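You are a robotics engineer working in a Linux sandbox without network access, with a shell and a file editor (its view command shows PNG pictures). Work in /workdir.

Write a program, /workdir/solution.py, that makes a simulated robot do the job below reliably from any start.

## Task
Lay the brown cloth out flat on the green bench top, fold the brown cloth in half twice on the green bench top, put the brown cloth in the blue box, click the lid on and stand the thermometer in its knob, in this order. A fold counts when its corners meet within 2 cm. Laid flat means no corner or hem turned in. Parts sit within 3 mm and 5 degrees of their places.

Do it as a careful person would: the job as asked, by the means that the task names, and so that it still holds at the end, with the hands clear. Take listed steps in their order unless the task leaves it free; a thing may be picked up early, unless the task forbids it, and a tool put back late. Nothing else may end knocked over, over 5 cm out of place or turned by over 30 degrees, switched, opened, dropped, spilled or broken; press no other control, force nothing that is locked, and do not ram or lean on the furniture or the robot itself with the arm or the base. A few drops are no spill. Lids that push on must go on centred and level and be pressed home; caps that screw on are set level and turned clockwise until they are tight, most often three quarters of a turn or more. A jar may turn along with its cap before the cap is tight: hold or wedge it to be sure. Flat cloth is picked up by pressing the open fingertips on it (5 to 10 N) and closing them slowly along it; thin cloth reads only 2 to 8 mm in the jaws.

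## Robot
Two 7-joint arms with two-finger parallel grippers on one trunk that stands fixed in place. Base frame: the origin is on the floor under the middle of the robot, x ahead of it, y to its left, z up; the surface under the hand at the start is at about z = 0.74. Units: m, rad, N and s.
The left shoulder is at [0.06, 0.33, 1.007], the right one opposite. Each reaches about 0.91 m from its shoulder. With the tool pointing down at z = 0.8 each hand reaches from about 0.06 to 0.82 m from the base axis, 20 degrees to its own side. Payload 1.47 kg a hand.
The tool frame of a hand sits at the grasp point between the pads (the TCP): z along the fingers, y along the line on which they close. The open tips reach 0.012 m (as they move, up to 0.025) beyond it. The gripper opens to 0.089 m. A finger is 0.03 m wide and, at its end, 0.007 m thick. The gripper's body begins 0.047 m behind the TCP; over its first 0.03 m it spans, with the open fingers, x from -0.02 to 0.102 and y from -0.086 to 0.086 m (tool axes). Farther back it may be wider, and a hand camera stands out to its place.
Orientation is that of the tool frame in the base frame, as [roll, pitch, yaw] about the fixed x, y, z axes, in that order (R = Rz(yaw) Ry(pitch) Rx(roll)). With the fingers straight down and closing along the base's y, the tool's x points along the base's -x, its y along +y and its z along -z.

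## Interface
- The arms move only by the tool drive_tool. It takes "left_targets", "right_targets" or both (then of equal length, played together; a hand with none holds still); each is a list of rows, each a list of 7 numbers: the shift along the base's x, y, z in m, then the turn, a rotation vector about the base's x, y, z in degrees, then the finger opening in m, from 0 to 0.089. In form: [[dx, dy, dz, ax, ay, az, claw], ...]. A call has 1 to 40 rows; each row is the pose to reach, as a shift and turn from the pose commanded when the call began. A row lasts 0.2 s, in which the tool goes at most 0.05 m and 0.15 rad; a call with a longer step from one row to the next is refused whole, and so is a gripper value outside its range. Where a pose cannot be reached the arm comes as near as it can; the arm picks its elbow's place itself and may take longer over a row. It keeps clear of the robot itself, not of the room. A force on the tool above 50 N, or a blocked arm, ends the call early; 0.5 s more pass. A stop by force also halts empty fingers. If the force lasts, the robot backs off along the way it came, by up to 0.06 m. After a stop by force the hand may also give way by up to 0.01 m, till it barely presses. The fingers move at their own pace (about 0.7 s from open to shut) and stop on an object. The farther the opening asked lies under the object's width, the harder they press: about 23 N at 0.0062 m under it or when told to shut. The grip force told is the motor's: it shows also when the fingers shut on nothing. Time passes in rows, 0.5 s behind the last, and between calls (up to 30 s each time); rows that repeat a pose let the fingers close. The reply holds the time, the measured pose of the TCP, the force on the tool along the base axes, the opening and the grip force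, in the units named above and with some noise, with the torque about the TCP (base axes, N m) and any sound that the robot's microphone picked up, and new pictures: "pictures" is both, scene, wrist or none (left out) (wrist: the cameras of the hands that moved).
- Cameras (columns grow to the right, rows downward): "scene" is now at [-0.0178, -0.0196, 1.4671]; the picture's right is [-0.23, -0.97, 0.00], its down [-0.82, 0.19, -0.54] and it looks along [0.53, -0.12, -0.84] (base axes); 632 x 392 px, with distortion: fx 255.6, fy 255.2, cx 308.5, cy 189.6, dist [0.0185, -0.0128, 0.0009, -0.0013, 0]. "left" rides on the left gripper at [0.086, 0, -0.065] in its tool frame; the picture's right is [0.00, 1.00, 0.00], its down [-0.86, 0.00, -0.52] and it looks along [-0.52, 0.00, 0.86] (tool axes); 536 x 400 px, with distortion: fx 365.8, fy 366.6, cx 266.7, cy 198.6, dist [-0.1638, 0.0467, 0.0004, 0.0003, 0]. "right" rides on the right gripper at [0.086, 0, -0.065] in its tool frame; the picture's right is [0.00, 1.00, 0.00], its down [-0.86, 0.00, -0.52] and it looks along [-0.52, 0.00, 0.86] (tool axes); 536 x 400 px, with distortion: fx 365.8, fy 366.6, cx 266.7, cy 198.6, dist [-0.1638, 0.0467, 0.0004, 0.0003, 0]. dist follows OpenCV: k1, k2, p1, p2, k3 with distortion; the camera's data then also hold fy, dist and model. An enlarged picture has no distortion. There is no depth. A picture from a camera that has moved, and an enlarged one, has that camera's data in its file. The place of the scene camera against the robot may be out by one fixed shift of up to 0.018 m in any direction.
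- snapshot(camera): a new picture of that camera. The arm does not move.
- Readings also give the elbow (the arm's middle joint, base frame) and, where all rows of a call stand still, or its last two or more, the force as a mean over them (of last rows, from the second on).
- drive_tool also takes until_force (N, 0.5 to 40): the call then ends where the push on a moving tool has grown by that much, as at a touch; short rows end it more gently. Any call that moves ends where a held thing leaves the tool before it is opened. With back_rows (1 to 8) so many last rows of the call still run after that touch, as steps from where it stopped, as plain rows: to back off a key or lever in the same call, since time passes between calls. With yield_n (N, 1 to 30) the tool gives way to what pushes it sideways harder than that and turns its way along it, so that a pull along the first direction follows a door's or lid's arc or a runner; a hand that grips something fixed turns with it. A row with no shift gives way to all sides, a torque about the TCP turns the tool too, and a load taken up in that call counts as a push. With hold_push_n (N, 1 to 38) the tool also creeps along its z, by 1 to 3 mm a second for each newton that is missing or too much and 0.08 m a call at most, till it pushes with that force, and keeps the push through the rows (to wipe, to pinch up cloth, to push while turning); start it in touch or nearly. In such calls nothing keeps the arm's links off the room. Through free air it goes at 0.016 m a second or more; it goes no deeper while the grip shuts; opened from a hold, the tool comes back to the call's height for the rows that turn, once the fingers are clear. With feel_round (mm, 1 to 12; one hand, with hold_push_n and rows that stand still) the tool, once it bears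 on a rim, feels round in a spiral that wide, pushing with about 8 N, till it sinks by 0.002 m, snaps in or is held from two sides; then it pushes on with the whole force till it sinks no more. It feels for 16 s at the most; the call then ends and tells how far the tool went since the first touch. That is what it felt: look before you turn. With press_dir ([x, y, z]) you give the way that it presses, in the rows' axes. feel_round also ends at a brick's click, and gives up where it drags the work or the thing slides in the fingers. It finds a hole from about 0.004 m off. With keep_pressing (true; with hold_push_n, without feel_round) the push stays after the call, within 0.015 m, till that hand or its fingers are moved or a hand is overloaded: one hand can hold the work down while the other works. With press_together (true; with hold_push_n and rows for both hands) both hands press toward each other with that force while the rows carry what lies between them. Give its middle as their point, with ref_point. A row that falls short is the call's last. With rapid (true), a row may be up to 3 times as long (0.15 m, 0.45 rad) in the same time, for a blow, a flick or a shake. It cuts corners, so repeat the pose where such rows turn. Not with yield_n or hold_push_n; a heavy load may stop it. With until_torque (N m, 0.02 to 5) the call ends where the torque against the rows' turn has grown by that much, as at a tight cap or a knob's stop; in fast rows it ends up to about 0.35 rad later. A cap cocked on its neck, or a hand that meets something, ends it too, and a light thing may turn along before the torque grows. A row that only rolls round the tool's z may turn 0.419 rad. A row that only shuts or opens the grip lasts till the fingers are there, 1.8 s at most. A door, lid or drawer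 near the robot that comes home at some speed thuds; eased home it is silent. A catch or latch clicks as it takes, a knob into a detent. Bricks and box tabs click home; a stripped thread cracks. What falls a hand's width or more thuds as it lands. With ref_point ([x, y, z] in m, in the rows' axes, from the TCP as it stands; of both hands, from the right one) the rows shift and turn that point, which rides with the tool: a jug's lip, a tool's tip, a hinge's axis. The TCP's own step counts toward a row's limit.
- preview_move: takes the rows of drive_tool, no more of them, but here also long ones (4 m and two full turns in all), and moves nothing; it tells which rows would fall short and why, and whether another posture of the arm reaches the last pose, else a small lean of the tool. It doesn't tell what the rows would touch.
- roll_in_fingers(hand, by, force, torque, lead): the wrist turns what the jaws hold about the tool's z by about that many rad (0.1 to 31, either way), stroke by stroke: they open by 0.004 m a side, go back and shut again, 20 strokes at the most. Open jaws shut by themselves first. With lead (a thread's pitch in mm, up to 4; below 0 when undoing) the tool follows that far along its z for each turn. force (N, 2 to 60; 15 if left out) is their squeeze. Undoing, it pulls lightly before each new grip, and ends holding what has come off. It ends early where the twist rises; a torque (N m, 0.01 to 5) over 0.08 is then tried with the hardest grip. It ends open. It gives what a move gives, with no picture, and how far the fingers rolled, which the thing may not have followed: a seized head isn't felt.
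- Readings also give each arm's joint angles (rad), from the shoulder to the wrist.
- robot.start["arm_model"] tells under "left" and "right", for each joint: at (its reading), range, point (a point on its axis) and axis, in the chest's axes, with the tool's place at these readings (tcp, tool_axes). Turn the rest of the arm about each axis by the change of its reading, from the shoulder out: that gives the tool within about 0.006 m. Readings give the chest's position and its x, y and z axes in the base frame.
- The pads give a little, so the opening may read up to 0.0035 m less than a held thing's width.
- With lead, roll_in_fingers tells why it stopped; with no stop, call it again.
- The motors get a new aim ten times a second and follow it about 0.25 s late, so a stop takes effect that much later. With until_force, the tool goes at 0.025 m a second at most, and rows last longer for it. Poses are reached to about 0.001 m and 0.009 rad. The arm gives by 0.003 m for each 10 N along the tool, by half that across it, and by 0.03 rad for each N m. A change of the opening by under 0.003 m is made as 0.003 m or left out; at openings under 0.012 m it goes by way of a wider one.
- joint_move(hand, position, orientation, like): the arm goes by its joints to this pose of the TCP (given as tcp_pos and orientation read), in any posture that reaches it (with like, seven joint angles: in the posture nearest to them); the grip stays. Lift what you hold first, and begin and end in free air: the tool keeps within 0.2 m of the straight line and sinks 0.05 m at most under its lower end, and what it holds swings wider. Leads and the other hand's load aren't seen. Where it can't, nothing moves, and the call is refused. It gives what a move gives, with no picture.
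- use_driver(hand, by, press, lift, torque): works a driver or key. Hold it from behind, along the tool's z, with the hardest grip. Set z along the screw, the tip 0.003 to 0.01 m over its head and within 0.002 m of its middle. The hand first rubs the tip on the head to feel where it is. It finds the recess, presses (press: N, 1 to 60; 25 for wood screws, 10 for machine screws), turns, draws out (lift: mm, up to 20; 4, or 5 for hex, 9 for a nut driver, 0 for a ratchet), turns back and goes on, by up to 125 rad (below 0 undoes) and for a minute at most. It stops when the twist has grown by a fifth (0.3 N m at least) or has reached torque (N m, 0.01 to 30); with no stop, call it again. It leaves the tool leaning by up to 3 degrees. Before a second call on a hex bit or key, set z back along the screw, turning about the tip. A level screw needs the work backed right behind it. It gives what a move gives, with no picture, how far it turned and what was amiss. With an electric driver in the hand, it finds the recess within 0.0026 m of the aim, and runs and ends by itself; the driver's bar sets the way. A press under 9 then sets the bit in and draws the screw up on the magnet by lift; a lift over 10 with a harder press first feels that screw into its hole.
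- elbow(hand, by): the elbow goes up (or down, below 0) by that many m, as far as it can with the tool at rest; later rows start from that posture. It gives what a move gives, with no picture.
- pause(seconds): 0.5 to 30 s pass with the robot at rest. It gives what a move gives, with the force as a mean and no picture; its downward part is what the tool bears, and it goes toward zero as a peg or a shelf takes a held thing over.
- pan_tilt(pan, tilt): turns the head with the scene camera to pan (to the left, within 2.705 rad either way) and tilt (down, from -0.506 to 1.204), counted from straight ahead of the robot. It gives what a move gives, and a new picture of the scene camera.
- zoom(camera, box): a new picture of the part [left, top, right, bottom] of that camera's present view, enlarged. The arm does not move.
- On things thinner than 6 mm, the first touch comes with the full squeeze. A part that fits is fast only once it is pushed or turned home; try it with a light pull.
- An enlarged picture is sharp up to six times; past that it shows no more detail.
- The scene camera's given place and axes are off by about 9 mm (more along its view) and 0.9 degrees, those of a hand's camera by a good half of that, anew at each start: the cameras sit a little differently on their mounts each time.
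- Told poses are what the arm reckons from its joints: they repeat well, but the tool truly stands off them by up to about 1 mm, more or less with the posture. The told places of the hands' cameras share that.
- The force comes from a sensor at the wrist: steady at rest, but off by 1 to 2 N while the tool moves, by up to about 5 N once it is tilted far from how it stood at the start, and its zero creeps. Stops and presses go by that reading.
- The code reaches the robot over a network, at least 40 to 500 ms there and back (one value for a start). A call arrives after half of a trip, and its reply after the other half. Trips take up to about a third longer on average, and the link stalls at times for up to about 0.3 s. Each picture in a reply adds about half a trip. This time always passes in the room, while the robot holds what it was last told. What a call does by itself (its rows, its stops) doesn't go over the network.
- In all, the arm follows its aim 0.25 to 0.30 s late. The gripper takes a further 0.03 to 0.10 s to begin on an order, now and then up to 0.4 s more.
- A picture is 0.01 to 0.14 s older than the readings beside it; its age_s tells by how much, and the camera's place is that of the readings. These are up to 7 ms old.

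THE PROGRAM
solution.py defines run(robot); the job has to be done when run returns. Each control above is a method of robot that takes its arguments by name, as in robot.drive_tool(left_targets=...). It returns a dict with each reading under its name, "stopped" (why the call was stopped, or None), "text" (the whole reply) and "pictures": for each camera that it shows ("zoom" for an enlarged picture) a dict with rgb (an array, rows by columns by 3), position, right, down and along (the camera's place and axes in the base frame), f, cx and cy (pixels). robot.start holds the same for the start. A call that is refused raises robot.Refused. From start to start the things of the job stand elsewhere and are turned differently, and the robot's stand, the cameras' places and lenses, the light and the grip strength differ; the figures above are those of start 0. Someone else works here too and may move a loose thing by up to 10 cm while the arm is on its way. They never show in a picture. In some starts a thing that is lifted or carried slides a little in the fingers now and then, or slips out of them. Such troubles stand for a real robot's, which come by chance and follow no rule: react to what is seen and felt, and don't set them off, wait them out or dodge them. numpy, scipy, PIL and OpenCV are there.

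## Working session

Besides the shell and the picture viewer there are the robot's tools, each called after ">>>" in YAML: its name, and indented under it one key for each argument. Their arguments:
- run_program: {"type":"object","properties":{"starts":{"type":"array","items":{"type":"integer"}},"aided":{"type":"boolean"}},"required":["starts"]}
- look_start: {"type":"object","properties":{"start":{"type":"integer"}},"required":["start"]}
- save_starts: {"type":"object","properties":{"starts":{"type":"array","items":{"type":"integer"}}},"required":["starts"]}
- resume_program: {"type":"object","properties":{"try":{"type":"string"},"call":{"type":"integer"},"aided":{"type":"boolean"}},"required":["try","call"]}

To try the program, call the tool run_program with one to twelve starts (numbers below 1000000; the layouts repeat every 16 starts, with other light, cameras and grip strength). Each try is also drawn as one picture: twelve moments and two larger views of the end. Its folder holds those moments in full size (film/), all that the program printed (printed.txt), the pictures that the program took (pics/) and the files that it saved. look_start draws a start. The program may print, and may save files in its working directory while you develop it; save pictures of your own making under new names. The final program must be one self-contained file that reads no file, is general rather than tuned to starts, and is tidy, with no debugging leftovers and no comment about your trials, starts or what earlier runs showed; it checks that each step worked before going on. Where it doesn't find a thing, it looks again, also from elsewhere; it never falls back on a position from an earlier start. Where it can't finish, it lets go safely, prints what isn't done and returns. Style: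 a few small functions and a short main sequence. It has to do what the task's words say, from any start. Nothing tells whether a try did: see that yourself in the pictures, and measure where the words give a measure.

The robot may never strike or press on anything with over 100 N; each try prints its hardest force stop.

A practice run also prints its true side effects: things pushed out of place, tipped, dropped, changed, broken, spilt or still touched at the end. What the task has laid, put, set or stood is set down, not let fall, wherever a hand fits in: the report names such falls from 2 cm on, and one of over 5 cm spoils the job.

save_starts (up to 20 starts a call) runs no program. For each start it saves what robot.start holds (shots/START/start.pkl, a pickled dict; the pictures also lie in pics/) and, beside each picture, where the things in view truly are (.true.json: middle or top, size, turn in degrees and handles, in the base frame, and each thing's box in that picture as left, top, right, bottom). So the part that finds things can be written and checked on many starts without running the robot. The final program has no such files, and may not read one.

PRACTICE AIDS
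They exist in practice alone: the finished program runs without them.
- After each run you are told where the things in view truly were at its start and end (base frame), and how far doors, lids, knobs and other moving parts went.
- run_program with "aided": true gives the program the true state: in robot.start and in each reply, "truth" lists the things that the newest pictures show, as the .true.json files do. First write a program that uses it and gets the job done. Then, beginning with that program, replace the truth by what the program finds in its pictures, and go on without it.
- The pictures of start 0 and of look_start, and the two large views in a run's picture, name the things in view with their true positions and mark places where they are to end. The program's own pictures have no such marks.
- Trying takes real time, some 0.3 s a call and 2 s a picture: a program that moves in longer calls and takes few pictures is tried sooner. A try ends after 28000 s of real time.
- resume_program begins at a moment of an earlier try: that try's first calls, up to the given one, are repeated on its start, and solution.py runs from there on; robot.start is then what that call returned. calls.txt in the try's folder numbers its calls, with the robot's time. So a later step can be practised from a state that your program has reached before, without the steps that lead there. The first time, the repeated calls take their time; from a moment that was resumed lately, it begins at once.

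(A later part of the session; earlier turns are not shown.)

```bash
cd /workdir && cat dev/fold.py dev/job.py dev/m3.py dev/m1.py dev/e15.py dev/dbg.py
```

```text
def first_fold(rig, world, cloth):
    """Lifts the cloth by its middle line, so that the halves hang together, and lays them down."""
    left, right = side_middles(cloth, direction(115))
    bar, way = unit(left - right), direction(80)
    turn = wrapped(170 - heading(bar))
    nips = {hand: nip(end - 0.016 * SIDE[hand] * bar + P["off"] * across(bar), across(bar), 0.036, turn)
            for hand, end in zip(SIDE, (left, right))}
    aim(world, nips)
    hover(rig, nips, cloth)
    pinch(rig, nips)
    hang_and_lay(rig, nips, turn, world.middle * [1, 0.6] + 0.01 + way * 0.06, way, 0.14, P["drag1"], 0.0, 0.007)
    slip_off(rig, {h: 0.035 * way for h in SIDE})


def scoop(edge, inward, yaw, bite, lean):
    """A grip on an edge: one finger holds the cloth down, the other pushes the edge till it stands up between them."""
    jaw = bite + 0.012
    n = nip(edge + (bite - jaw / 2) * inward, inward, jaw, slide=jaw / 2 * inward)
    n.pose = Pose([0, 0, 0], yaw, lean * inward, jaw).placing([0, 0, TIP], at(n.point, BENCH + 0.002))
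    return n


def second_fold(rig, world, cloth):
    """Takes the near end by its corners and lays it over onto the far end."""
    near, far = (dict(zip(SIDE, sorted(pair, key=lambda corner: -corner[1])))
                 for pair in cloth.corners[np.argsort(cloth.corners[:, 0])].reshape(2, 2, 2))
    inward, way = (across(unit(end["right"] - end["left"])) for end in (near, far))
    bite = P["bite"]
    nips = {h: scoop(near[h] - 0.016 * SIDE[h] * across(inward), inward, wrist_yaw(h, heading(inward) - 90 * SIDE[h]), bite, P["slean"])
            for h in SIDE}
    hover(rig, nips, cloth)
    pinch(rig, nips, tries=1)
    dbg_cloth()  #DBG
    turn = wrapped(heading(way) - heading(inward))
    for n in nips.values():
        n.turn = turn
    hang = Hang(rig, nips, turn, lean_apart=False)
    end = far["right"] + (hang.half + 0.018) * across(way) - (bite - P["over"]) * way
    hang.through(*[(hang.middle + k * (end - hang.middle), BENCH + rise, k) for k, rise in
                   ((0.1, 0.035), (0.42, P["top"]), (0.58, P["top"]), (0.9, 0.035), (1, 0.009))], step=0.015)
    dbg_cloth()  #DBG
    slip_off(rig, {h: (bite + 0.005) * way for h in SIDE})


def box_cloth(rig, world, cloth):
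    """Takes the folded cloth by its second crease and draws it over the rim into the box."""
    locate(rig, world, "box")
    crease, hems = side_middles(cloth, [-1, 0])
    inward, way, bite = unit(hems - crease), direction(wrapped(world.box[2], 90) - 90), P["bite4"]
    n = scoop(crease, inward, heading(inward) - 90, bite, P["lean4"])
    n.turn = wrapped(heading(-way) - heading(inward))
    hover(rig, {"right": n}, cloth)
    pinch(rig, {"right": n}, tries=1)
    dbg_cloth()  #DBG
    hang, middle, length = Hang(rig, {"right": n}), world.box[:2], 0.16 - bite
    hang.lift(middle - 0.2 * way, BENCH + length + 0.06)
    dbg_cloth()  #DBG
    hang.through((middle - 0.06 * way, BENCH + length * 0.8 + 0.055), (middle + 0.02 * way, BENCH + 0.11),
                 (middle + (0.094 - bite) * way, BENCH + BOX_FILL + 0.012), step=0.02)
    slip_off(rig, {"right": 0.012 * way})

# ------------------------------------------------------------------ the job

def work_place(world):
    """The middle of a square for the spread cloth, beside the box and clear of the stand."""
    middle = np.array([max(0.35, world.bench[:, 0].min() + 0.035), world.box[1] + 0.2]) + CLOTH / 2
    for _ in range(5):
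        middle[0] += 0.01 * (gap(slab(np.r_[middle, 0], CLOTH, 0), solid("stand", world.stand)) < 0.035)
    return middle


def free_place(world, start, outline, obstacles):
    """The place nearest to the start at which outline(place) is on the bench, clear of (obstacle, distance) pairs."""
    def cost(place):
        crowded = sum(max(0, distance - gap(outline(place), obstacle)) for obstacle, distance in obstacles)
        return 50 * crowded + np.linalg.norm(place[:2] - start[:2]) + abs(place[2] - start[2]) / 1000

    places = [start + [dx, dy, turn] for dx in np.arange(-0.12, 0.2, 0.02) for dy in np.arange(0, 0.4, 0.02)
              for turn in {0, -wrapped(start[2], 90)}]
    return min((p for p in places if inset(world, outline(p)).min() > 0.005 and 0.24 < stretch_of("left", p) < 0.7), key=cost)


def make_room(rig, world):
    """Moves the thermometer and the lid aside where they are in the cloth's way."""
    world.middle = work_place(world)
    locate(rig, world, "lid")
    stand, thermometer = small_things(rig, world)
    swept = slab(np.r_[world.middle, 0], (CLOTH + 0.24, CLOTH + 0.06), 0)
    if gap(thermometer, swept) < 0:
        hand, seen = find_thermometer(rig, world, "left")
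        place = free_place(world, np.r_[seen.middle[:2], 0], lambda p: rings(at(p, 0), [(0, 0.05)]),
                           [(swept, 0.04), (stand, 0.015), (solid("lid", world.lid), 0.015)])
        move_thermometer(rig, world, hand, seen, place, upright=False)
        stand, thermometer = small_things(rig, world)
        if gap(thermometer, swept) < 0:
            raise Failed("the thermometer is still in the way")
    needed = slab(np.r_[world.middle + [0.02, 0], 0], CLOTH + 0.12, 0)
    if gap(solid("lid", world.lid), needed) < 0:
        place = free_place(world, world.lid, lambda p: solid("lid", p), [(needed, 0.015), (stand, 0.025), (thermometer, 0.025)])
        dbg("lid to", place)  #DBG
        shift_lid(rig, world, place)
        if gap(solid("lid", world.lid), needed) < -0.03:
            raise Failed("the lid is still in the way")


FOLDING = [first_fold, second_fold, box_cloth]


def folds_shown(cloth, slack=0.0):
    """How many neat folds the outline shows: 0 for the flat cloth, -1 for none of these."""
    short, long = sorted((cloth.sides[::2], cloth.sides[1::2]), key=sum)
    if abs(cloth.sides - FULL).max() < 0.012 + slack:
        return 0 if max(cloth.blunt, cloth.dent, cloth.bulge / 2) < 0.008 + slack else -1
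    if abs(short - 0.159).max() < 0.014 + slack and max(cloth.dent, cloth.bulge) < 0.015 + slack:
        if abs(long - FULL).max() < 0.017 + slack:
            return 1
        if long.max() < 0.178 + slack:
            return 2
    return -1


def in_box(rig, world):
    """Whether the cloth shows inside the box and nowhere else."""
    scene = rig.look("scene")
    view = rig.zoom(scene, solid("box", world.box, 0.06))
    dbg_cloth(); dbg_save("boxed", (view, world.box, TRUTH.get("brown cloth")))  #DBG
    brown, mouth = grown(view.mask("brown"), -2), view.region(slab(world.box, 0.222, BENCH + BOX_RIM))
    return brown[mouth].mean() > 0.15 and (brown & ~mouth & bench_mask(view, world)).sum() < 50


def next_move(world, cloth, last, gained, slack):
    """The move that follows the last one, now that the cloth lies like this."""
    shown = folds_shown(cloth, slack + 0.007 * (last is brush_corners))
    if shown >= 0 and (shown == 0 or last in FOLDING[shown - 1:shown + 1]):
        return FOLDING[shown]
    if last is brush_corners:
        return spread_once
    if cloth.area > 0.7 * CLOTH ** 2 and (gained or last is not drag_out) and drag_shift(world, cloth) is not None:
        return drag_out
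    if abs(cloth.sides - FULL).max() < 0.014 and 0.0065 < cloth.blunt < 0.026 and cloth.dent < 0.8 * cloth.blunt + 0.002:
        return brush_corners
    return spread_once


def pack_cloth(rig, world, move=None):
    """Spreads the cloth, folds it twice and lays it in the box; spreads it anew where a fold doesn't come out neat."""
    area, hangs, world.let_go = 0, 0, []
    for _ in range(P["rounds"]):
        cloth = see_cloth(rig, world)
        gained, area = cloth.area > area + 0.001, cloth.area
        move = next_move(world, cloth, move, gained, 0.001 * np.clip(hangs - 4, 0, 6))
        world.shun, hangs = 0.1 if gained else 1.0, hangs + (move is spread_once)
        dbg("STAGE", FOLDING.index(move) if move in FOLDING else -1 - (move is brush_corners) - 2 * (move is drag_out), "real %d" % (_time.time() - _T0)); dbg_state(rig, world)  #DBG
        P["pics"] = P["film"] and move in FOLDING  #DBG
        try:
            move(rig, world, cloth)
        except Failed as trouble:
            dbg("FAILED", trouble)  #DBG
            put_cloth_down(rig, world, move is spread_once and cloth.area < HEAP)
        if move is spread_once:
            world.let_go = [rig.pose(hand).pos[:2] for hand in SIDE]
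        rig.park()
        if move is box_cloth and in_box(rig, world):
            return
    raise Failed("the cloth does not come out neat")


def put_cloth_down(rig, world, heap):
    """After a mishap, a heap or a lifted cloth that one hand still holds is drawn out; else it is only let go."""
    for hand in SIDE:
        if rig.grip[hand] == 0 and holds(rig, hand) and (heap or rig.pose(hand).pos[2] > BENCH + 0.1):
            with contextlib.suppress(Failed):
                return trail_out(rig, world, hand)
    let_go(rig)


def let_go(rig):
    """Lowers what the hands still hold till it rests, and opens the fingers."""
    shut = [hand for hand in SIDE if rig.grip[hand] == 0]
    lowered = {hand: rig.pose(hand).but(pos=at(rig.pose(hand).pos, BENCH + TIP)) for hand in shut if holds(rig, hand)}
    if lowered:
        rig.move(lowered, step=0.01, until_force=3)
    if shut:
        rig.move({hand: rig.pose(hand).but(grip=rig.width(hand) + 0.025) for hand in shut}, rest=2)


def persist(rig, world, step, tries):
    """Does a step, starting it over where it fails; tells whether it got done."""
    for _ in range(tries):
        try:
            step(rig, world)
            rig.park()
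            dbg("DONE", step.__name__, "real %d" % (_time.time() - _T0)); dbg_state(rig, world)  #DBG
            return True
        except (Failed, rig.robot.Refused) as trouble:
            print("Trouble:", trouble)
            dbg("FAILED", trouble)  #DBG
            let_go(rig)
            rig.park()
    return False


P=dict(bite4=0.042,off=0.003,pics=False,film=True,drag=0.11,rounds=11,diag=0.037,jaw=0.036,brush=3,lean4=3,drag1=0.095,bite=0.028,slean=2.5,over=0.004,top=0.1)
VARIANTS=__P__
def run(robot):
    import os
    rig, world = Rig(robot), SimpleNamespace()
    dbg_truth(robot.start)
    k=int(np.asarray(robot.start['pictures']['scene']['rgb']).sum())
    m=re.search(r'start(\d+)',os.getcwd())
    if m: k=int(m.group(1))
    for group in VARIANTS['v']: P.update(group[k%len(group)]); dbg('VARIANT',group[k%len(group)],os.getcwd(),k)
    for step,tries in [(survey, 3), (make_room, 4), (pack_cloth, 1)]:
        if not persist(rig, world, step, tries): return
P=dict(bite4=0.042,off=0.003,pics=False,film=True,drag=0.11,rounds=24,diag=0.037,jaw=0.036,brush=3,lean4=3,drag1=0.095,bite=0.028,slean=2.5,over=0.004,top=0.1)
def run(robot):
    rig, world = Rig(robot), SimpleNamespace()
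    dbg_truth(robot.start)
    steps = [(survey, 3, "finding the things"), (make_room, 4, "making room"), (pack_cloth, 1, "folding and packing the cloth"),
             (close_box, 4, "clicking the lid on"), (stand_in_knob, 4, "standing the thermometer in the knob")]
    for k, (step, tries, _) in enumerate(steps):
        if not persist(rig, world, step, tries):
            print("Not done:", "; ".join(name for *_, name in steps[k:]))
            return
    print("Done.")
P=dict(bite4=0.042,off=0.003,pics=False,film=True,drag=0.11,rounds=3,diag=0.037,jaw=0.036,brush=3,lean4=3,drag1=0.095,bite=0.028,slean=2.5,over=0.004,top=0.1)
P.update(__P__)
def run(robot):
    rig,world=dbg_resume(robot,__S__)
    try: pack_cloth(rig,world)
    except Failed: see_cloth(rig,world)

# ---- debug
import time as _time, pickle as _pickle
_T0=_time.time(); TRUTH={}; _N=[0]
np.set_printoptions(precision=4,suppress=True,linewidth=200)
def dbg(*a):
    with open('log.txt','a') as f: print(*a,file=f)
def dbg_truth(r):
    for t in r.get('truth',[]) or []:
        if 'centre' in t or t['name'] not in TRUTH: TRUTH[t['name']]=t
def dbg_call(s,name,args):
    r=s.last; dbg_truth(r)
    import sys
    f=sys._getframe(2); names=[]
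    while f and len(names)<3 and f.f_code.co_name!='run':
        if f.f_code.co_name not in('move','call'): names.append(f.f_code.co_name)
        f=f.f_back
    o=f"[{s.robot._n}] {'<'.join(names)} {name if name!='drive_tool' else ''} t={r['time_s']:.1f}"
    for h in('left','right'):
        if h+'_targets' in args or args.get('hand')==h:
            p=s.pose(h)
            o+=f" | {h[0]} {r[h+'_tcp_pos']} y{p.yaw:.0f} l{np.round(p.lean).astype(int).tolist()} F{r[h+'_contact_force']} w{r[h+'_grip_width']}"+(f" q{np.round(r[h+'_joint angles'],1).tolist()}" if 'park' in names or 'reach' in (r['stopped'] or '') else '')
    extra=[l.replace("the force on the tool changed by as much as was asked; the commanded pose now lies on the row's line, as far along as the tool got","FORCE").replace("out of reach, approached as far as the arm can","SHORT").replace("; it has an f, cx and cy of its own","")[:260] for l in r['text'].split('\n') if not l.startswith(('left_','right_','time_s','chest','head pan','left joints','right joints'))]
    dbg(o,*extra)
def dbg_save(name,obj):
    _N[0]+=1
    obj=[dict(rgb=o.rgb,told=o.told,lens=o.lens,dist=o.dist,pos=o.pos,axes=o.axes,camera=o.camera) if type(o).__name__=='View' else o for o in obj]
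    with open(f'{_N[0]:03d}_{name}.pkl','wb') as f: _pickle.dump(obj,f)
def dbg_cloth(tag=''):
    c=TRUTH.get('brown cloth')
    if c:
        k=np.array(c['own_corners']); d=[int(1000*np.linalg.norm(k[i]-k[j])) for i,j in ((0,1),(1,2),(2,3),(3,0),(0,2),(1,3))]
        dbg('   TRUE cloth',tag,c['own_corners'] if not tag else '',c['lies_open'],c['top_z'],'d',d)

def dbg_state(rig,world):
    dbg('STATE',repr({'world':{k:np.asarray(v).tolist() for k,v in vars(world).items()},'mounts':{k:v.tolist() for k,v in rig.mounts.items()}}))
def dbg_resume(robot,S):
    rig=Rig(robot); dbg_truth(robot.start); rig.mounts={k:np.array(v) for k,v in S['mounts'].items()}
    for h in SIDE:
        rig.grip[h]=0.0 if robot.start[h+'_gripper_force']>5 else min(OPEN,robot.start[h+'_grip_width'])
    return rig,SimpleNamespace(**{k:np.array(v) for k,v in S['world'].items()})

def dbg_true(name):
    t=TRUTH.get({'box':'blue box','lid':'white lid','stand':'thermometer stand'}.get(name,name))
    return (t.get('centre'),t.get('yaw'),t.get('tilt')) if t else ''
```

```bash
cd /workdir && cat dev/vision.py dev/outline.py dev/survey.py
```

```text
# ------------------------------------------------------------------ pictures

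class View:
    """A picture with its camera; `mount` (shift, then turn, in camera axes) corrects the camera's told place."""

    def __init__(self, picture, camera, mount=np.zeros(6)):
        self.camera, self.rgb = camera, np.asarray(picture["rgb"])
        self.told = np.array(picture["position"], float), Rot.from_matrix(
            np.column_stack([picture[k] for k in ("right", "down", "along")])).as_matrix()
        f = picture["f"]
        self.lens = np.array([[f, 0, picture["cx"]], [0, picture.get("fy", f), picture["cy"]], [0, 0, 1.0]])
        self.dist = np.array(picture.get("dist", np.zeros(5)), float)
        self.correct(mount)
        smooth = cv2.GaussianBlur(self.rgb.astype(np.float32), (0, 0), 0.9) + 4
        red, blue = np.log(smooth[..., 0] / smooth[..., 1]), np.log(smooth[..., 2] / smooth[..., 1])
        greenish = (red < -0.1) & (blue < 0.02) & (red + blue < -0.25) & (smooth[..., 1] > 40)
        bench = np.median(smooth[greenish], axis=0) if greenish.mean() > 0.01 else np.array([105, 137, 118.0])
        self.red, self.blue = red - np.log(bench[0] / bench[1]), blue - np.log(bench[2] / bench[1])
        self.bright = smooth[..., 1] / bench[1]

    def correct(self, mount):
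        pos, axes = self.told
        self.pos, self.axes = pos + axes @ mount[:3], axes @ Rot.from_rotvec(mount[3:]).as_matrix()

    def mask(self, colour):
        red, blue, bright = self.red, self.blue, self.bright
        return {"green": (abs(red) < 0.12) & (abs(blue) < 0.16) & (bright > 0.3),
                "blue": (blue > 0.3) & (blue - red > 0.3),
                "brown": (red > 0.22) & (red - blue > 0.3) & (bright > 0.1),
                "dark": (red > 0.1) & (blue > 0.05) & (abs(red - blue) < 0.25) & (bright < 0.85),
                "white": (red > 0.12) & (abs(red - blue - 0.1) < 0.22) & (bright > 1.0)}[colour]

    def flat(self, pixels):
        """Pixels as points of the undistorted picture plane at distance 1."""
        pixels = np.asarray(pixels, float).reshape(-1, 1, 2)
        return cv2.undistortPointsIter(pixels, self.lens, self.dist, None, None, (3, 20, 1e-8)).reshape(-1, 2)

    def project(self, points):
        local = (np.atleast_2d(points) - self.pos) @ self.axes
        return local[:, :2] / np.maximum(local[:, 2:], 0.01)

    def through_lens(self, flat):
        rays = np.column_stack([np.clip(flat, -1.4, 1.4), np.ones(len(flat))])
        return cv2.projectPoints(rays, np.zeros(3), np.zeros(3), self.lens, self.dist)[0].reshape(-1, 2)

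    def pixels(self, points):
        return self.through_lens(self.project(points))

    def on_plane(self, pixels, z):
        """Where the rays through these pixels meet the level plane at height z, as x and y."""
        flat = self.flat(pixels)
        rays = np.column_stack([flat, np.ones(len(flat))]) @ self.axes.T
        return (self.pos + rays * ((z - self.pos[2]) / np.minimum(rays[:, 2:], -1e-3)))[:, :2]

    def region(self, points):
        """The mask of the pixels that the hull of these points covers."""
        hull = cv2.convexHull(np.float32(self.project(points)))[:, 0]
        rim = self.through_lens(np.linspace(hull, np.roll(hull, -1, 0), 100, axis=1).reshape(-1, 2))
        return cv2.fillPoly(np.zeros(self.rgb.shape[:2], np.uint8), [rim.round().astype(np.int32)], 1) > 0


def grown(mask, by):
    kernel = cv2.getStructuringElement(cv2.MORPH_ELLIPSE, (2 * abs(by) + 1,) * 2)
    return (cv2.dilate if by > 0 else cv2.erode)(mask.astype(np.uint8), kernel) > 0


def blobs(mask, least=20):
    """The outer contours of a mask, the largest first."""
    found = cv2.findContours(mask.astype(np.uint8), cv2.RETR_EXTERNAL, cv2.CHAIN_APPROX_NONE)[0]
    return [c[:, 0] for c in sorted(found, key=cv2.contourArea, reverse=True) if cv2.contourArea(c) >= least]


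def sharpen(view, contour, weights):
    """Moves contour points along their normals to where the weighted colour falls off outward."""
    tangent = (np.roll(contour, -4, 0) - np.roll(contour, 4, 0)).astype(float)
    outward = tangent[:, ::-1] * [1, -1] / np.maximum(np.linalg.norm(tangent, axis=1, keepdims=True), 1e-6)
    outward *= np.sign(cv2.contourArea(contour, oriented=True))
    steps = np.arange(-3, 3.6, 0.5)
    where = (contour[:, None] + outward[:, None] * steps[:, None]).astype(np.float32)
    channel = cv2.GaussianBlur(view.rgb.astype(np.float32) @ np.float32(weights), (0, 0), 0.7)
    fall = np.maximum(-np.diff(cv2.remap(channel, where[..., 0], where[..., 1], cv2.INTER_LINEAR)), 0) ** 3 + 1e-6
    return contour + outward * (fall @ (steps[1:] - 0.25) / fall.sum(1))[:, None]


def largest(mask, least, name):
    """The contour of the mask's largest blob, small gaps closed."""
    found = blobs(grown(grown(mask, 2), -2), least)
    if not found:
        raise Failed("the %s is not where it was looked for" % name)
    return found[0]


def edge_points(view, contour, weights, beside=None):
    """The contour's sub-pixel points in the picture plane, where it lies next to the colour `beside`."""
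    rows, columns = view.rgb.shape[:2]
    keep = (contour.min(1) > 4) & (contour[:, 0] < columns - 5) & (contour[:, 1] < rows - 5)
    if beside:
        keep &= grown(grown(view.mask(beside), -2), 7)[contour[:, 1], contour[:, 0]]
    if keep.sum() < 30:
        raise Failed("too little of an outline shows")
    return view.flat(sharpen(view, contour, weights)[keep][::3])


def slab(place, size, *heights):
    """The corners of a rectangle or square at place (x, y, yaw in degrees), at each of these heights."""
    half = np.array([direction(place[2]), direction(place[2] + 90)]) * np.reshape(size, (-1, 1)) / 2
    return np.array([at(place[:2] + np.dot(signs, half), z) for z in heights
                     for signs in ((1, 1), (-1, 1), (-1, -1), (1, -1))])


def rings(centre, profile, frame=Rot.identity()):
    """Points round a turned shape, given as (height along the frame's z, radius) pairs."""
    circle = direction(np.arange(0, 360, 10)).T
    return centre + frame.apply(np.vstack([np.column_stack([r * circle, np.full(36, z)]) for z, r in profile]))


def outside(view, points, solid):
    """How far, in pixels, picture-plane points lie outside the silhouette of a convex solid."""
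    shown = view.project(solid)
    hull = shown[cv2.convexHull(shown.astype(np.float32), returnPoints=False)[:, 0]]
    normals = (np.roll(hull, -1, 0) - hull)[:, ::-1] * [1, -1]
    normals /= np.maximum(np.linalg.norm(normals, axis=1, keepdims=True), 1e-12)
    return (points @ normals.T - (hull * normals).sum(1)).max(1) * view.lens[0, 0]



def robust_fit(residuals, start, scale, noise=0.5):
    """The values that bring most residuals near zero, and the mean misfit that is left."""
    for loss, width in (("soft_l1", 5.0), ("cauchy", noise)):
        start = least_squares(residuals, start, loss=loss, f_scale=width, x_scale=scale, max_nfev=40).x
    return start, np.minimum(np.abs(residuals(start)), 4).mean()


def fit_shape(shape, sightings, guess, turns=(0,), noise=0.5):
    """The x, y and yaw for which the silhouette of shape(place) fits these (view, edge points), and the misfit."""
    residuals = lambda place: np.concatenate([outside(view, points, shape(place)) for view, points in sightings])
    fits = [robust_fit(residuals, np.r_[guess[:2], turn], [0.01, 0.01, 5], noise) for turn in turns]
    return min(fits, key=lambda fit: fit[1])


def gap(a, b):
    """The distance between two convex outlines, seen from above; below zero where they overlap."""
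    ways = direction(np.arange(0, 360, 5))
    return ((np.atleast_2d(a)[:, :2] @ ways).min(0) - (np.atleast_2d(b)[:, :2] @ ways).max(0)).max()

# ------------------------------------------------------------------ the cloth's outline

SPACING = 0.002
FULL = 0.325           # the side of the flat cloth's outline


def cloth_outline(view):
    """The cloth's outline on the bench, counter-clockwise, a point every SPACING; None if it isn't in view."""
    found = blobs(grown(grown(view.mask("brown"), 2), -2), 300)
    if not found:
        return None
    line = view.on_plane(sharpen(view, found[0], (1, -1, 0)), BENCH + 0.002)
    line = gaussian_filter1d(line, 1.5, axis=0, mode="wrap")
    if cv2.contourArea(np.float32(line), oriented=True) < 0:
        line = line[::-1]
    line = np.vstack([line, line[:1]])
    run = np.r_[0, np.cumsum(np.linalg.norm(np.diff(line, axis=0), axis=1))]
    return np.column_stack([np.interp(np.arange(0, run[-1], SPACING), run, c) for c in line.T])


def bend(line, span):
    """The left turn, in degrees, between the chords to `span` points behind and ahead."""
    behind, ahead = line - np.roll(line, span, 0), np.roll(line, -span, 0) - line
    return wrapped(heading(ahead.T) - heading(behind.T))


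def roughness(view, line):
    """For each outline point, how strongly the shading changes just inside it: about 0 on flat cloth, 1 on folds."""
    shade = np.log(cv2.GaussianBlur(view.rgb[..., 0].astype(np.float32), (0, 0), 1.5) + 4)
    scale = view.lens[0, 0] / np.linalg.norm(view.pos - at(line.mean(0), BENCH)) / 1000
    creases = np.hypot(*np.gradient(shade)) * scale * grown(view.mask("brown"), -4)
    chord = np.roll(line, -5, 0) - np.roll(line, 5, 0)
    inward = across(chord.T).T / np.maximum(np.linalg.norm(chord, axis=1, keepdims=True), 1e-6)
    samples = []
    for depth in np.arange(0.004, 0.026, 0.002):
        where = view.pixels(np.column_stack([line + depth * inward, np.full(len(line), BENCH)])).astype(np.float32)
        samples.append(cv2.remap(creases.astype(np.float32), where[None, :, 0], where[None, :, 1], cv2.INTER_LINEAR)[0])
    return np.minimum(gaussian_filter1d(np.max(samples, axis=0), 3, mode="wrap") / 0.08, 1)


def tips(line, rough):
    """The outline's outward tips, each with its two edges' directions and how unlike a free corner it looks."""
    turning = bend(line, 8)
    found = []
    for i in np.flatnonzero((turning > 30) & (turning == maximum_filter1d(turning, 17, mode="wrap"))):
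        point = lambda k: line[(i + k) % len(line)]
        ahead, behind = unit(point(14) - point(3)), unit(point(-14) - point(-3))
        angle = np.degrees(np.arccos(ahead @ behind))
        crooked = sum(np.degrees(np.arccos(np.clip(unit(point(24 * s) - point(13 * s)) @ e, -1, 1)))
                      for s, e in ((1, ahead), (-1, behind)))
        doubt = abs(angle - 90) / 45 + min(crooked, 60) / 120 + 1.5 * rough[np.arange(i - 15, i + 16) % len(line)].mean()
        found.append(SimpleNamespace(index=i, pos=point(0), ahead=ahead, behind=behind, doubt=doubt))
    return found


def quadrangle(line):
    """The four-sided figure that the outline's straight stretches make, counter-clockwise."""
    rough = cv2.boxPoints(cv2.minAreaRect(np.float32(line))).astype(float)
    rough = rough[np.argsort(heading((rough - rough.mean(0)).T))]
    sides = []
    for a, b in zip(rough, np.roll(rough, -1, 0)):
        along, inward = (line - a) @ (b - a) / np.sum((b - a) ** 2), (line - a) @ across(unit(b - a))
        near = line[(abs(along - 0.5) < 0.42) & (inward < 0.04)]
        if len(near) < 10:
            return rough
        fit = cv2.fitLine(np.float32(near * 1000), cv2.DIST_HUBER, 1.5, 0.01, 0.01)[:, 0]
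        sides.append(np.r_[across(fit[:2]), across(fit[:2]) @ fit[2:] / 1000])
    pairs = np.stack([np.roll(sides, 1, 0), sides], 1)
    return np.linalg.solve(pairs[..., :2], pairs[..., 2:])[..., 0]


def shape_of(view, line):
    """The cloth as it lies: its outline, the fitted corners, and how well it fills that figure."""
    corners = quadrangle(line)
    sides = np.linalg.norm(np.roll(corners, -1, 0) - corners, axis=1)
    off = np.array([cv2.pointPolygonTest(np.float32(corners), (float(x), float(y)), True) for x, y in line])
    blunt = np.array([np.linalg.norm(line - c, axis=1).min() for c in corners])
    rough = roughness(view, line)
    return SimpleNamespace(line=line, rough=rough, tips=tips(line, rough), corners=corners, sides=sides, middle=corners.mean(0),
                           blunts=blunt, blunt=blunt.max(), dent=off.max(), bulge=-off.min(), area=cv2.contourArea(np.float32(line)))


def inside(cloth, point):
    """How far a point lies inside the cloth's outline."""
    return cv2.pointPolygonTest(np.float32(cloth.line), (float(point[0]), float(point[1])), True)


def square_round(cloth):
    """The corners of the full-size square that holds the outline and runs along most of its smooth stretches."""
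    tangents = heading((np.roll(cloth.line, -4, 0) - np.roll(cloth.line, 4, 0)).T)

    def two_sides(angle):
        run = cloth.line @ direction(angle)
        weight = (1 - 0.7 * cloth.rough) * (abs(wrapped(tangents - angle + 90, 180)) < 20)
        middles = np.linspace(run.max() - FULL / 2, run.min() + FULL / 2, 60)
        scores = np.exp(-((abs(run - middles[:, None]) - FULL / 2) / 0.005) ** 2) @ weight
        return scores.max(), middles[scores.argmax()] * direction(angle)

    fits = np.array([two_sides(angle) for angle in range(180)], object).reshape(2, 90, 2).sum(0)
    angle = np.argmax(fits[:, 0])
    return slab(np.r_[fits[angle, 1], angle], FULL, 0)[:, :2]

# ------------------------------------------------------------------ finding the things

BOX_RIM, BOX_FILL = 0.102, 0.058
LID_PLUG, LID_PLATE, LID_HEIGHT = 0.008, 0.012, 0.04
SOLIDS = {"box": (0.222, 0, BOX_RIM), "lid": (0.23, LID_PLUG, LID_PLATE), "stand": ((0.09, 0.07), 0, 0.008)}
COLOURS = {"box": ("blue", (0, -1, 1)), "lid": ("white", (1, 0, 0)), "stand": ("dark", (0, -1, 0))}


def solid(name, place, margin=0.0, foot=BENCH):
    size, low, high = SOLIDS[name]
    return slab(place, np.add(size, 2 * margin), foot + low, foot + high)


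def edges_of(view, name, place, margin):
    colour, weights = COLOURS[name]
    contour = largest(view.mask(colour) & view.region(solid(name, place, margin)), 100, name)
    return edge_points(view, contour, weights, "green")


def fit_place(name, sightings, guess):
    place, misfit = fit_shape(lambda p: solid(name, p), sightings, guess, (0, 45, 90, 135) if name == "stand" else (0, 45))
    dbg("   FIT", name, place, "%.2f" % misfit, dbg_true(name))  #DBG
    if misfit > 3.0:
        raise Failed("the %s does not look as it should" % name)
    return place


def bench_outline(view):
    outline = view.on_plane(largest(grown(view.mask("green"), -1), 2000, "bench"), BENCH)
    return cv2.boxPoints(cv2.minAreaRect(np.float32(outline))).astype(float)


def bench_mask(view, world, near=None, within=0.0):
    """The pixels that show the bench top short of its edges, if asked only near a point."""
    step, (rows, columns) = 4, view.rgb.shape[:2]
    grid = np.mgrid[:rows:step, :columns:step]
    points = view.on_plane(grid[::-1].reshape(2, -1).T + step / 2, BENCH)
    keep = inset(world, points) > 0.012
    if near is not None:
        keep &= np.linalg.norm(points - near[:2], axis=1) < within
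    return np.kron(keep.reshape(grid.shape[1:]), np.ones((step, step), bool))[:rows, :columns]


def inset(world, points):
    """How far these points lie inside the bench's edges."""
    offsets = np.atleast_2d(points)[:, :2] - world.bench.mean(0)
    sides = world.bench[1] - world.bench[0], world.bench[2] - world.bench[1]
    return np.min([np.linalg.norm(side) / 2 - np.abs(offsets @ unit(side)) for side in sides], axis=0)


def spot(view, world, name):
    """The rough middle of the box (large and blue), the lid (a small blue thing on white) or the stand (dark)."""
    mask = view.mask("dark" if name == "stand" else "blue") & bench_mask(view, world)
    if name == "stand":
        mask = grown(mask & ~view.region(solid("box", world.box, 0.02)), -2)
    for contour in blobs(grown(mask, 1), 15):
        z = BENCH + {"box": 0.06, "lid": 0.026, "stand": 0.008}[name]
        middle, radius = cv2.minEnclosingCircle(np.float32(view.on_plane(contour, z)))
        white = view.mask("white")[view.region(slab(np.r_[middle, 0], 0.15, BENCH))].mean()
        if {"box": radius > 0.1, "lid": radius < 0.05 and white > 0.45, "stand": 0.03 < radius < 0.085}[name]:
            return np.r_[middle, 0]
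    raise Failed("the %s is not in view" % name)


def search(rig, find):
    """Gives find(scene picture); where that fails, takes the hands out of the way and turns the head to look again."""
    for pan, tilt in ((None, None), (0.0, 0.95), (0.45, 0.95), (-0.45, 0.95), (0.0, 0.7)):
        if pan is not None:
            rig.park()
            rig.call("pan_tilt", pan=pan, tilt=tilt)
        try:
            return find(rig.look("scene"))
        except Failed as trouble:
            missing = trouble
    raise missing


def locate(rig, world, name):
    """Finds the box, the lid or the stand in an enlarged scene picture, notes its place and gives the sighting."""
    def find(scene):
        guess = spot(scene, world, name)
        view = rig.zoom(scene, solid(name, guess, 0.07))
        sighting = view, edges_of(view, name, guess, 0.08 if name != "stand" else 0.03)
        setattr(world, name, fit_place(name, [sighting], guess))
        return sighting

    return search(rig, find)


def stretch_of(hand, point):
    return np.linalg.norm(point[:2] - SHOULDER[hand])


def reach_lean(hand, point):
    """How far the fingers must point away from the shoulder to reach a point."""
    upright = 0.69 - 2.0 * max(point[2] - 0.9, 0) ** 2
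    return unit(point[:2] - SHOULDER[hand]) * np.clip((stretch_of(hand, point) - upright) / 0.0038, 0, 45)


def eye_pose(hand, target, distance, yaw):
    """The pose whose camera sees the target from that distance, above the fingers in the picture."""
    pose = Pose([0, 0, 0], yaw, 0.7 * reach_lean(hand, at(target, target[2] + distance + 0.02)))
    return pose.placing([0.086 - distance * np.sin(0.4), 0, distance * np.cos(0.4) - 0.065], target)


def calibrate(rig, world, sightings):
    """Fits the three cameras' mounts together with the places of box and lid."""
    cameras, names = list(rig.mounts), ["box", "lid"]
    spread = np.concatenate([[0.012] * 6 if c == "scene" else [0.004] * 3 + [0.006] * 3 for c in cameras])

    def misfits(x):
        for name, view, points in sightings:
            view.correct(x[:18].reshape(3, 6)[cameras.index(view.camera)])
            yield outside(view, points, solid(name, x[18:].reshape(2, 3)[names.index(name)]))

    x, _ = robust_fit(lambda x: np.concatenate([*misfits(x), x[:18] / spread]),
                      np.r_[np.zeros(18), world.box, world.lid], np.r_[spread, [0.005, 0.005, 1] * 2])
    dbg("calibrated", [np.median(np.abs(m)).round(2) for m in misfits(x)], x[18:])  #DBG
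    if max(np.median(np.abs(m)) for m in misfits(x)) > 1.0:
        raise Failed("the pictures of box and lid do not agree")
    rig.mounts = dict(zip(cameras, x[:18].reshape(3, 6)))
    world.box, world.lid = x[18:].reshape(2, 3)


def survey(rig, world):
    """Finds bench, box, lid and stand, and calibrates the cameras on box and lid."""
    for hand in SIDE:
        rig.reset_posture(hand)
    world.bench = search(rig, bench_outline)
    watched = {"left": "lid", "right": "box"}
    sightings = [(name, *locate(rig, world, name)) for name in watched.values()]
    for yaw in (180, 90, 0):
        rig.move({hand: eye_pose(hand, at(getattr(world, name), BENCH + SOLIDS[name][2]), 0.34, yaw * SIDE[hand])
                  for hand, name in watched.items()}, rest=2, pictures="wrist")
        for hand, name in watched.items():
            view = View(rig.last["pictures"][hand], hand)
            sightings.append((name, view, edges_of(view, name, getattr(world, name), 0.05)))
    calibrate(rig, world, sightings)
    rig.park()
    world.bench = search(rig, bench_outline)
    locate(rig, world, "stand")
```

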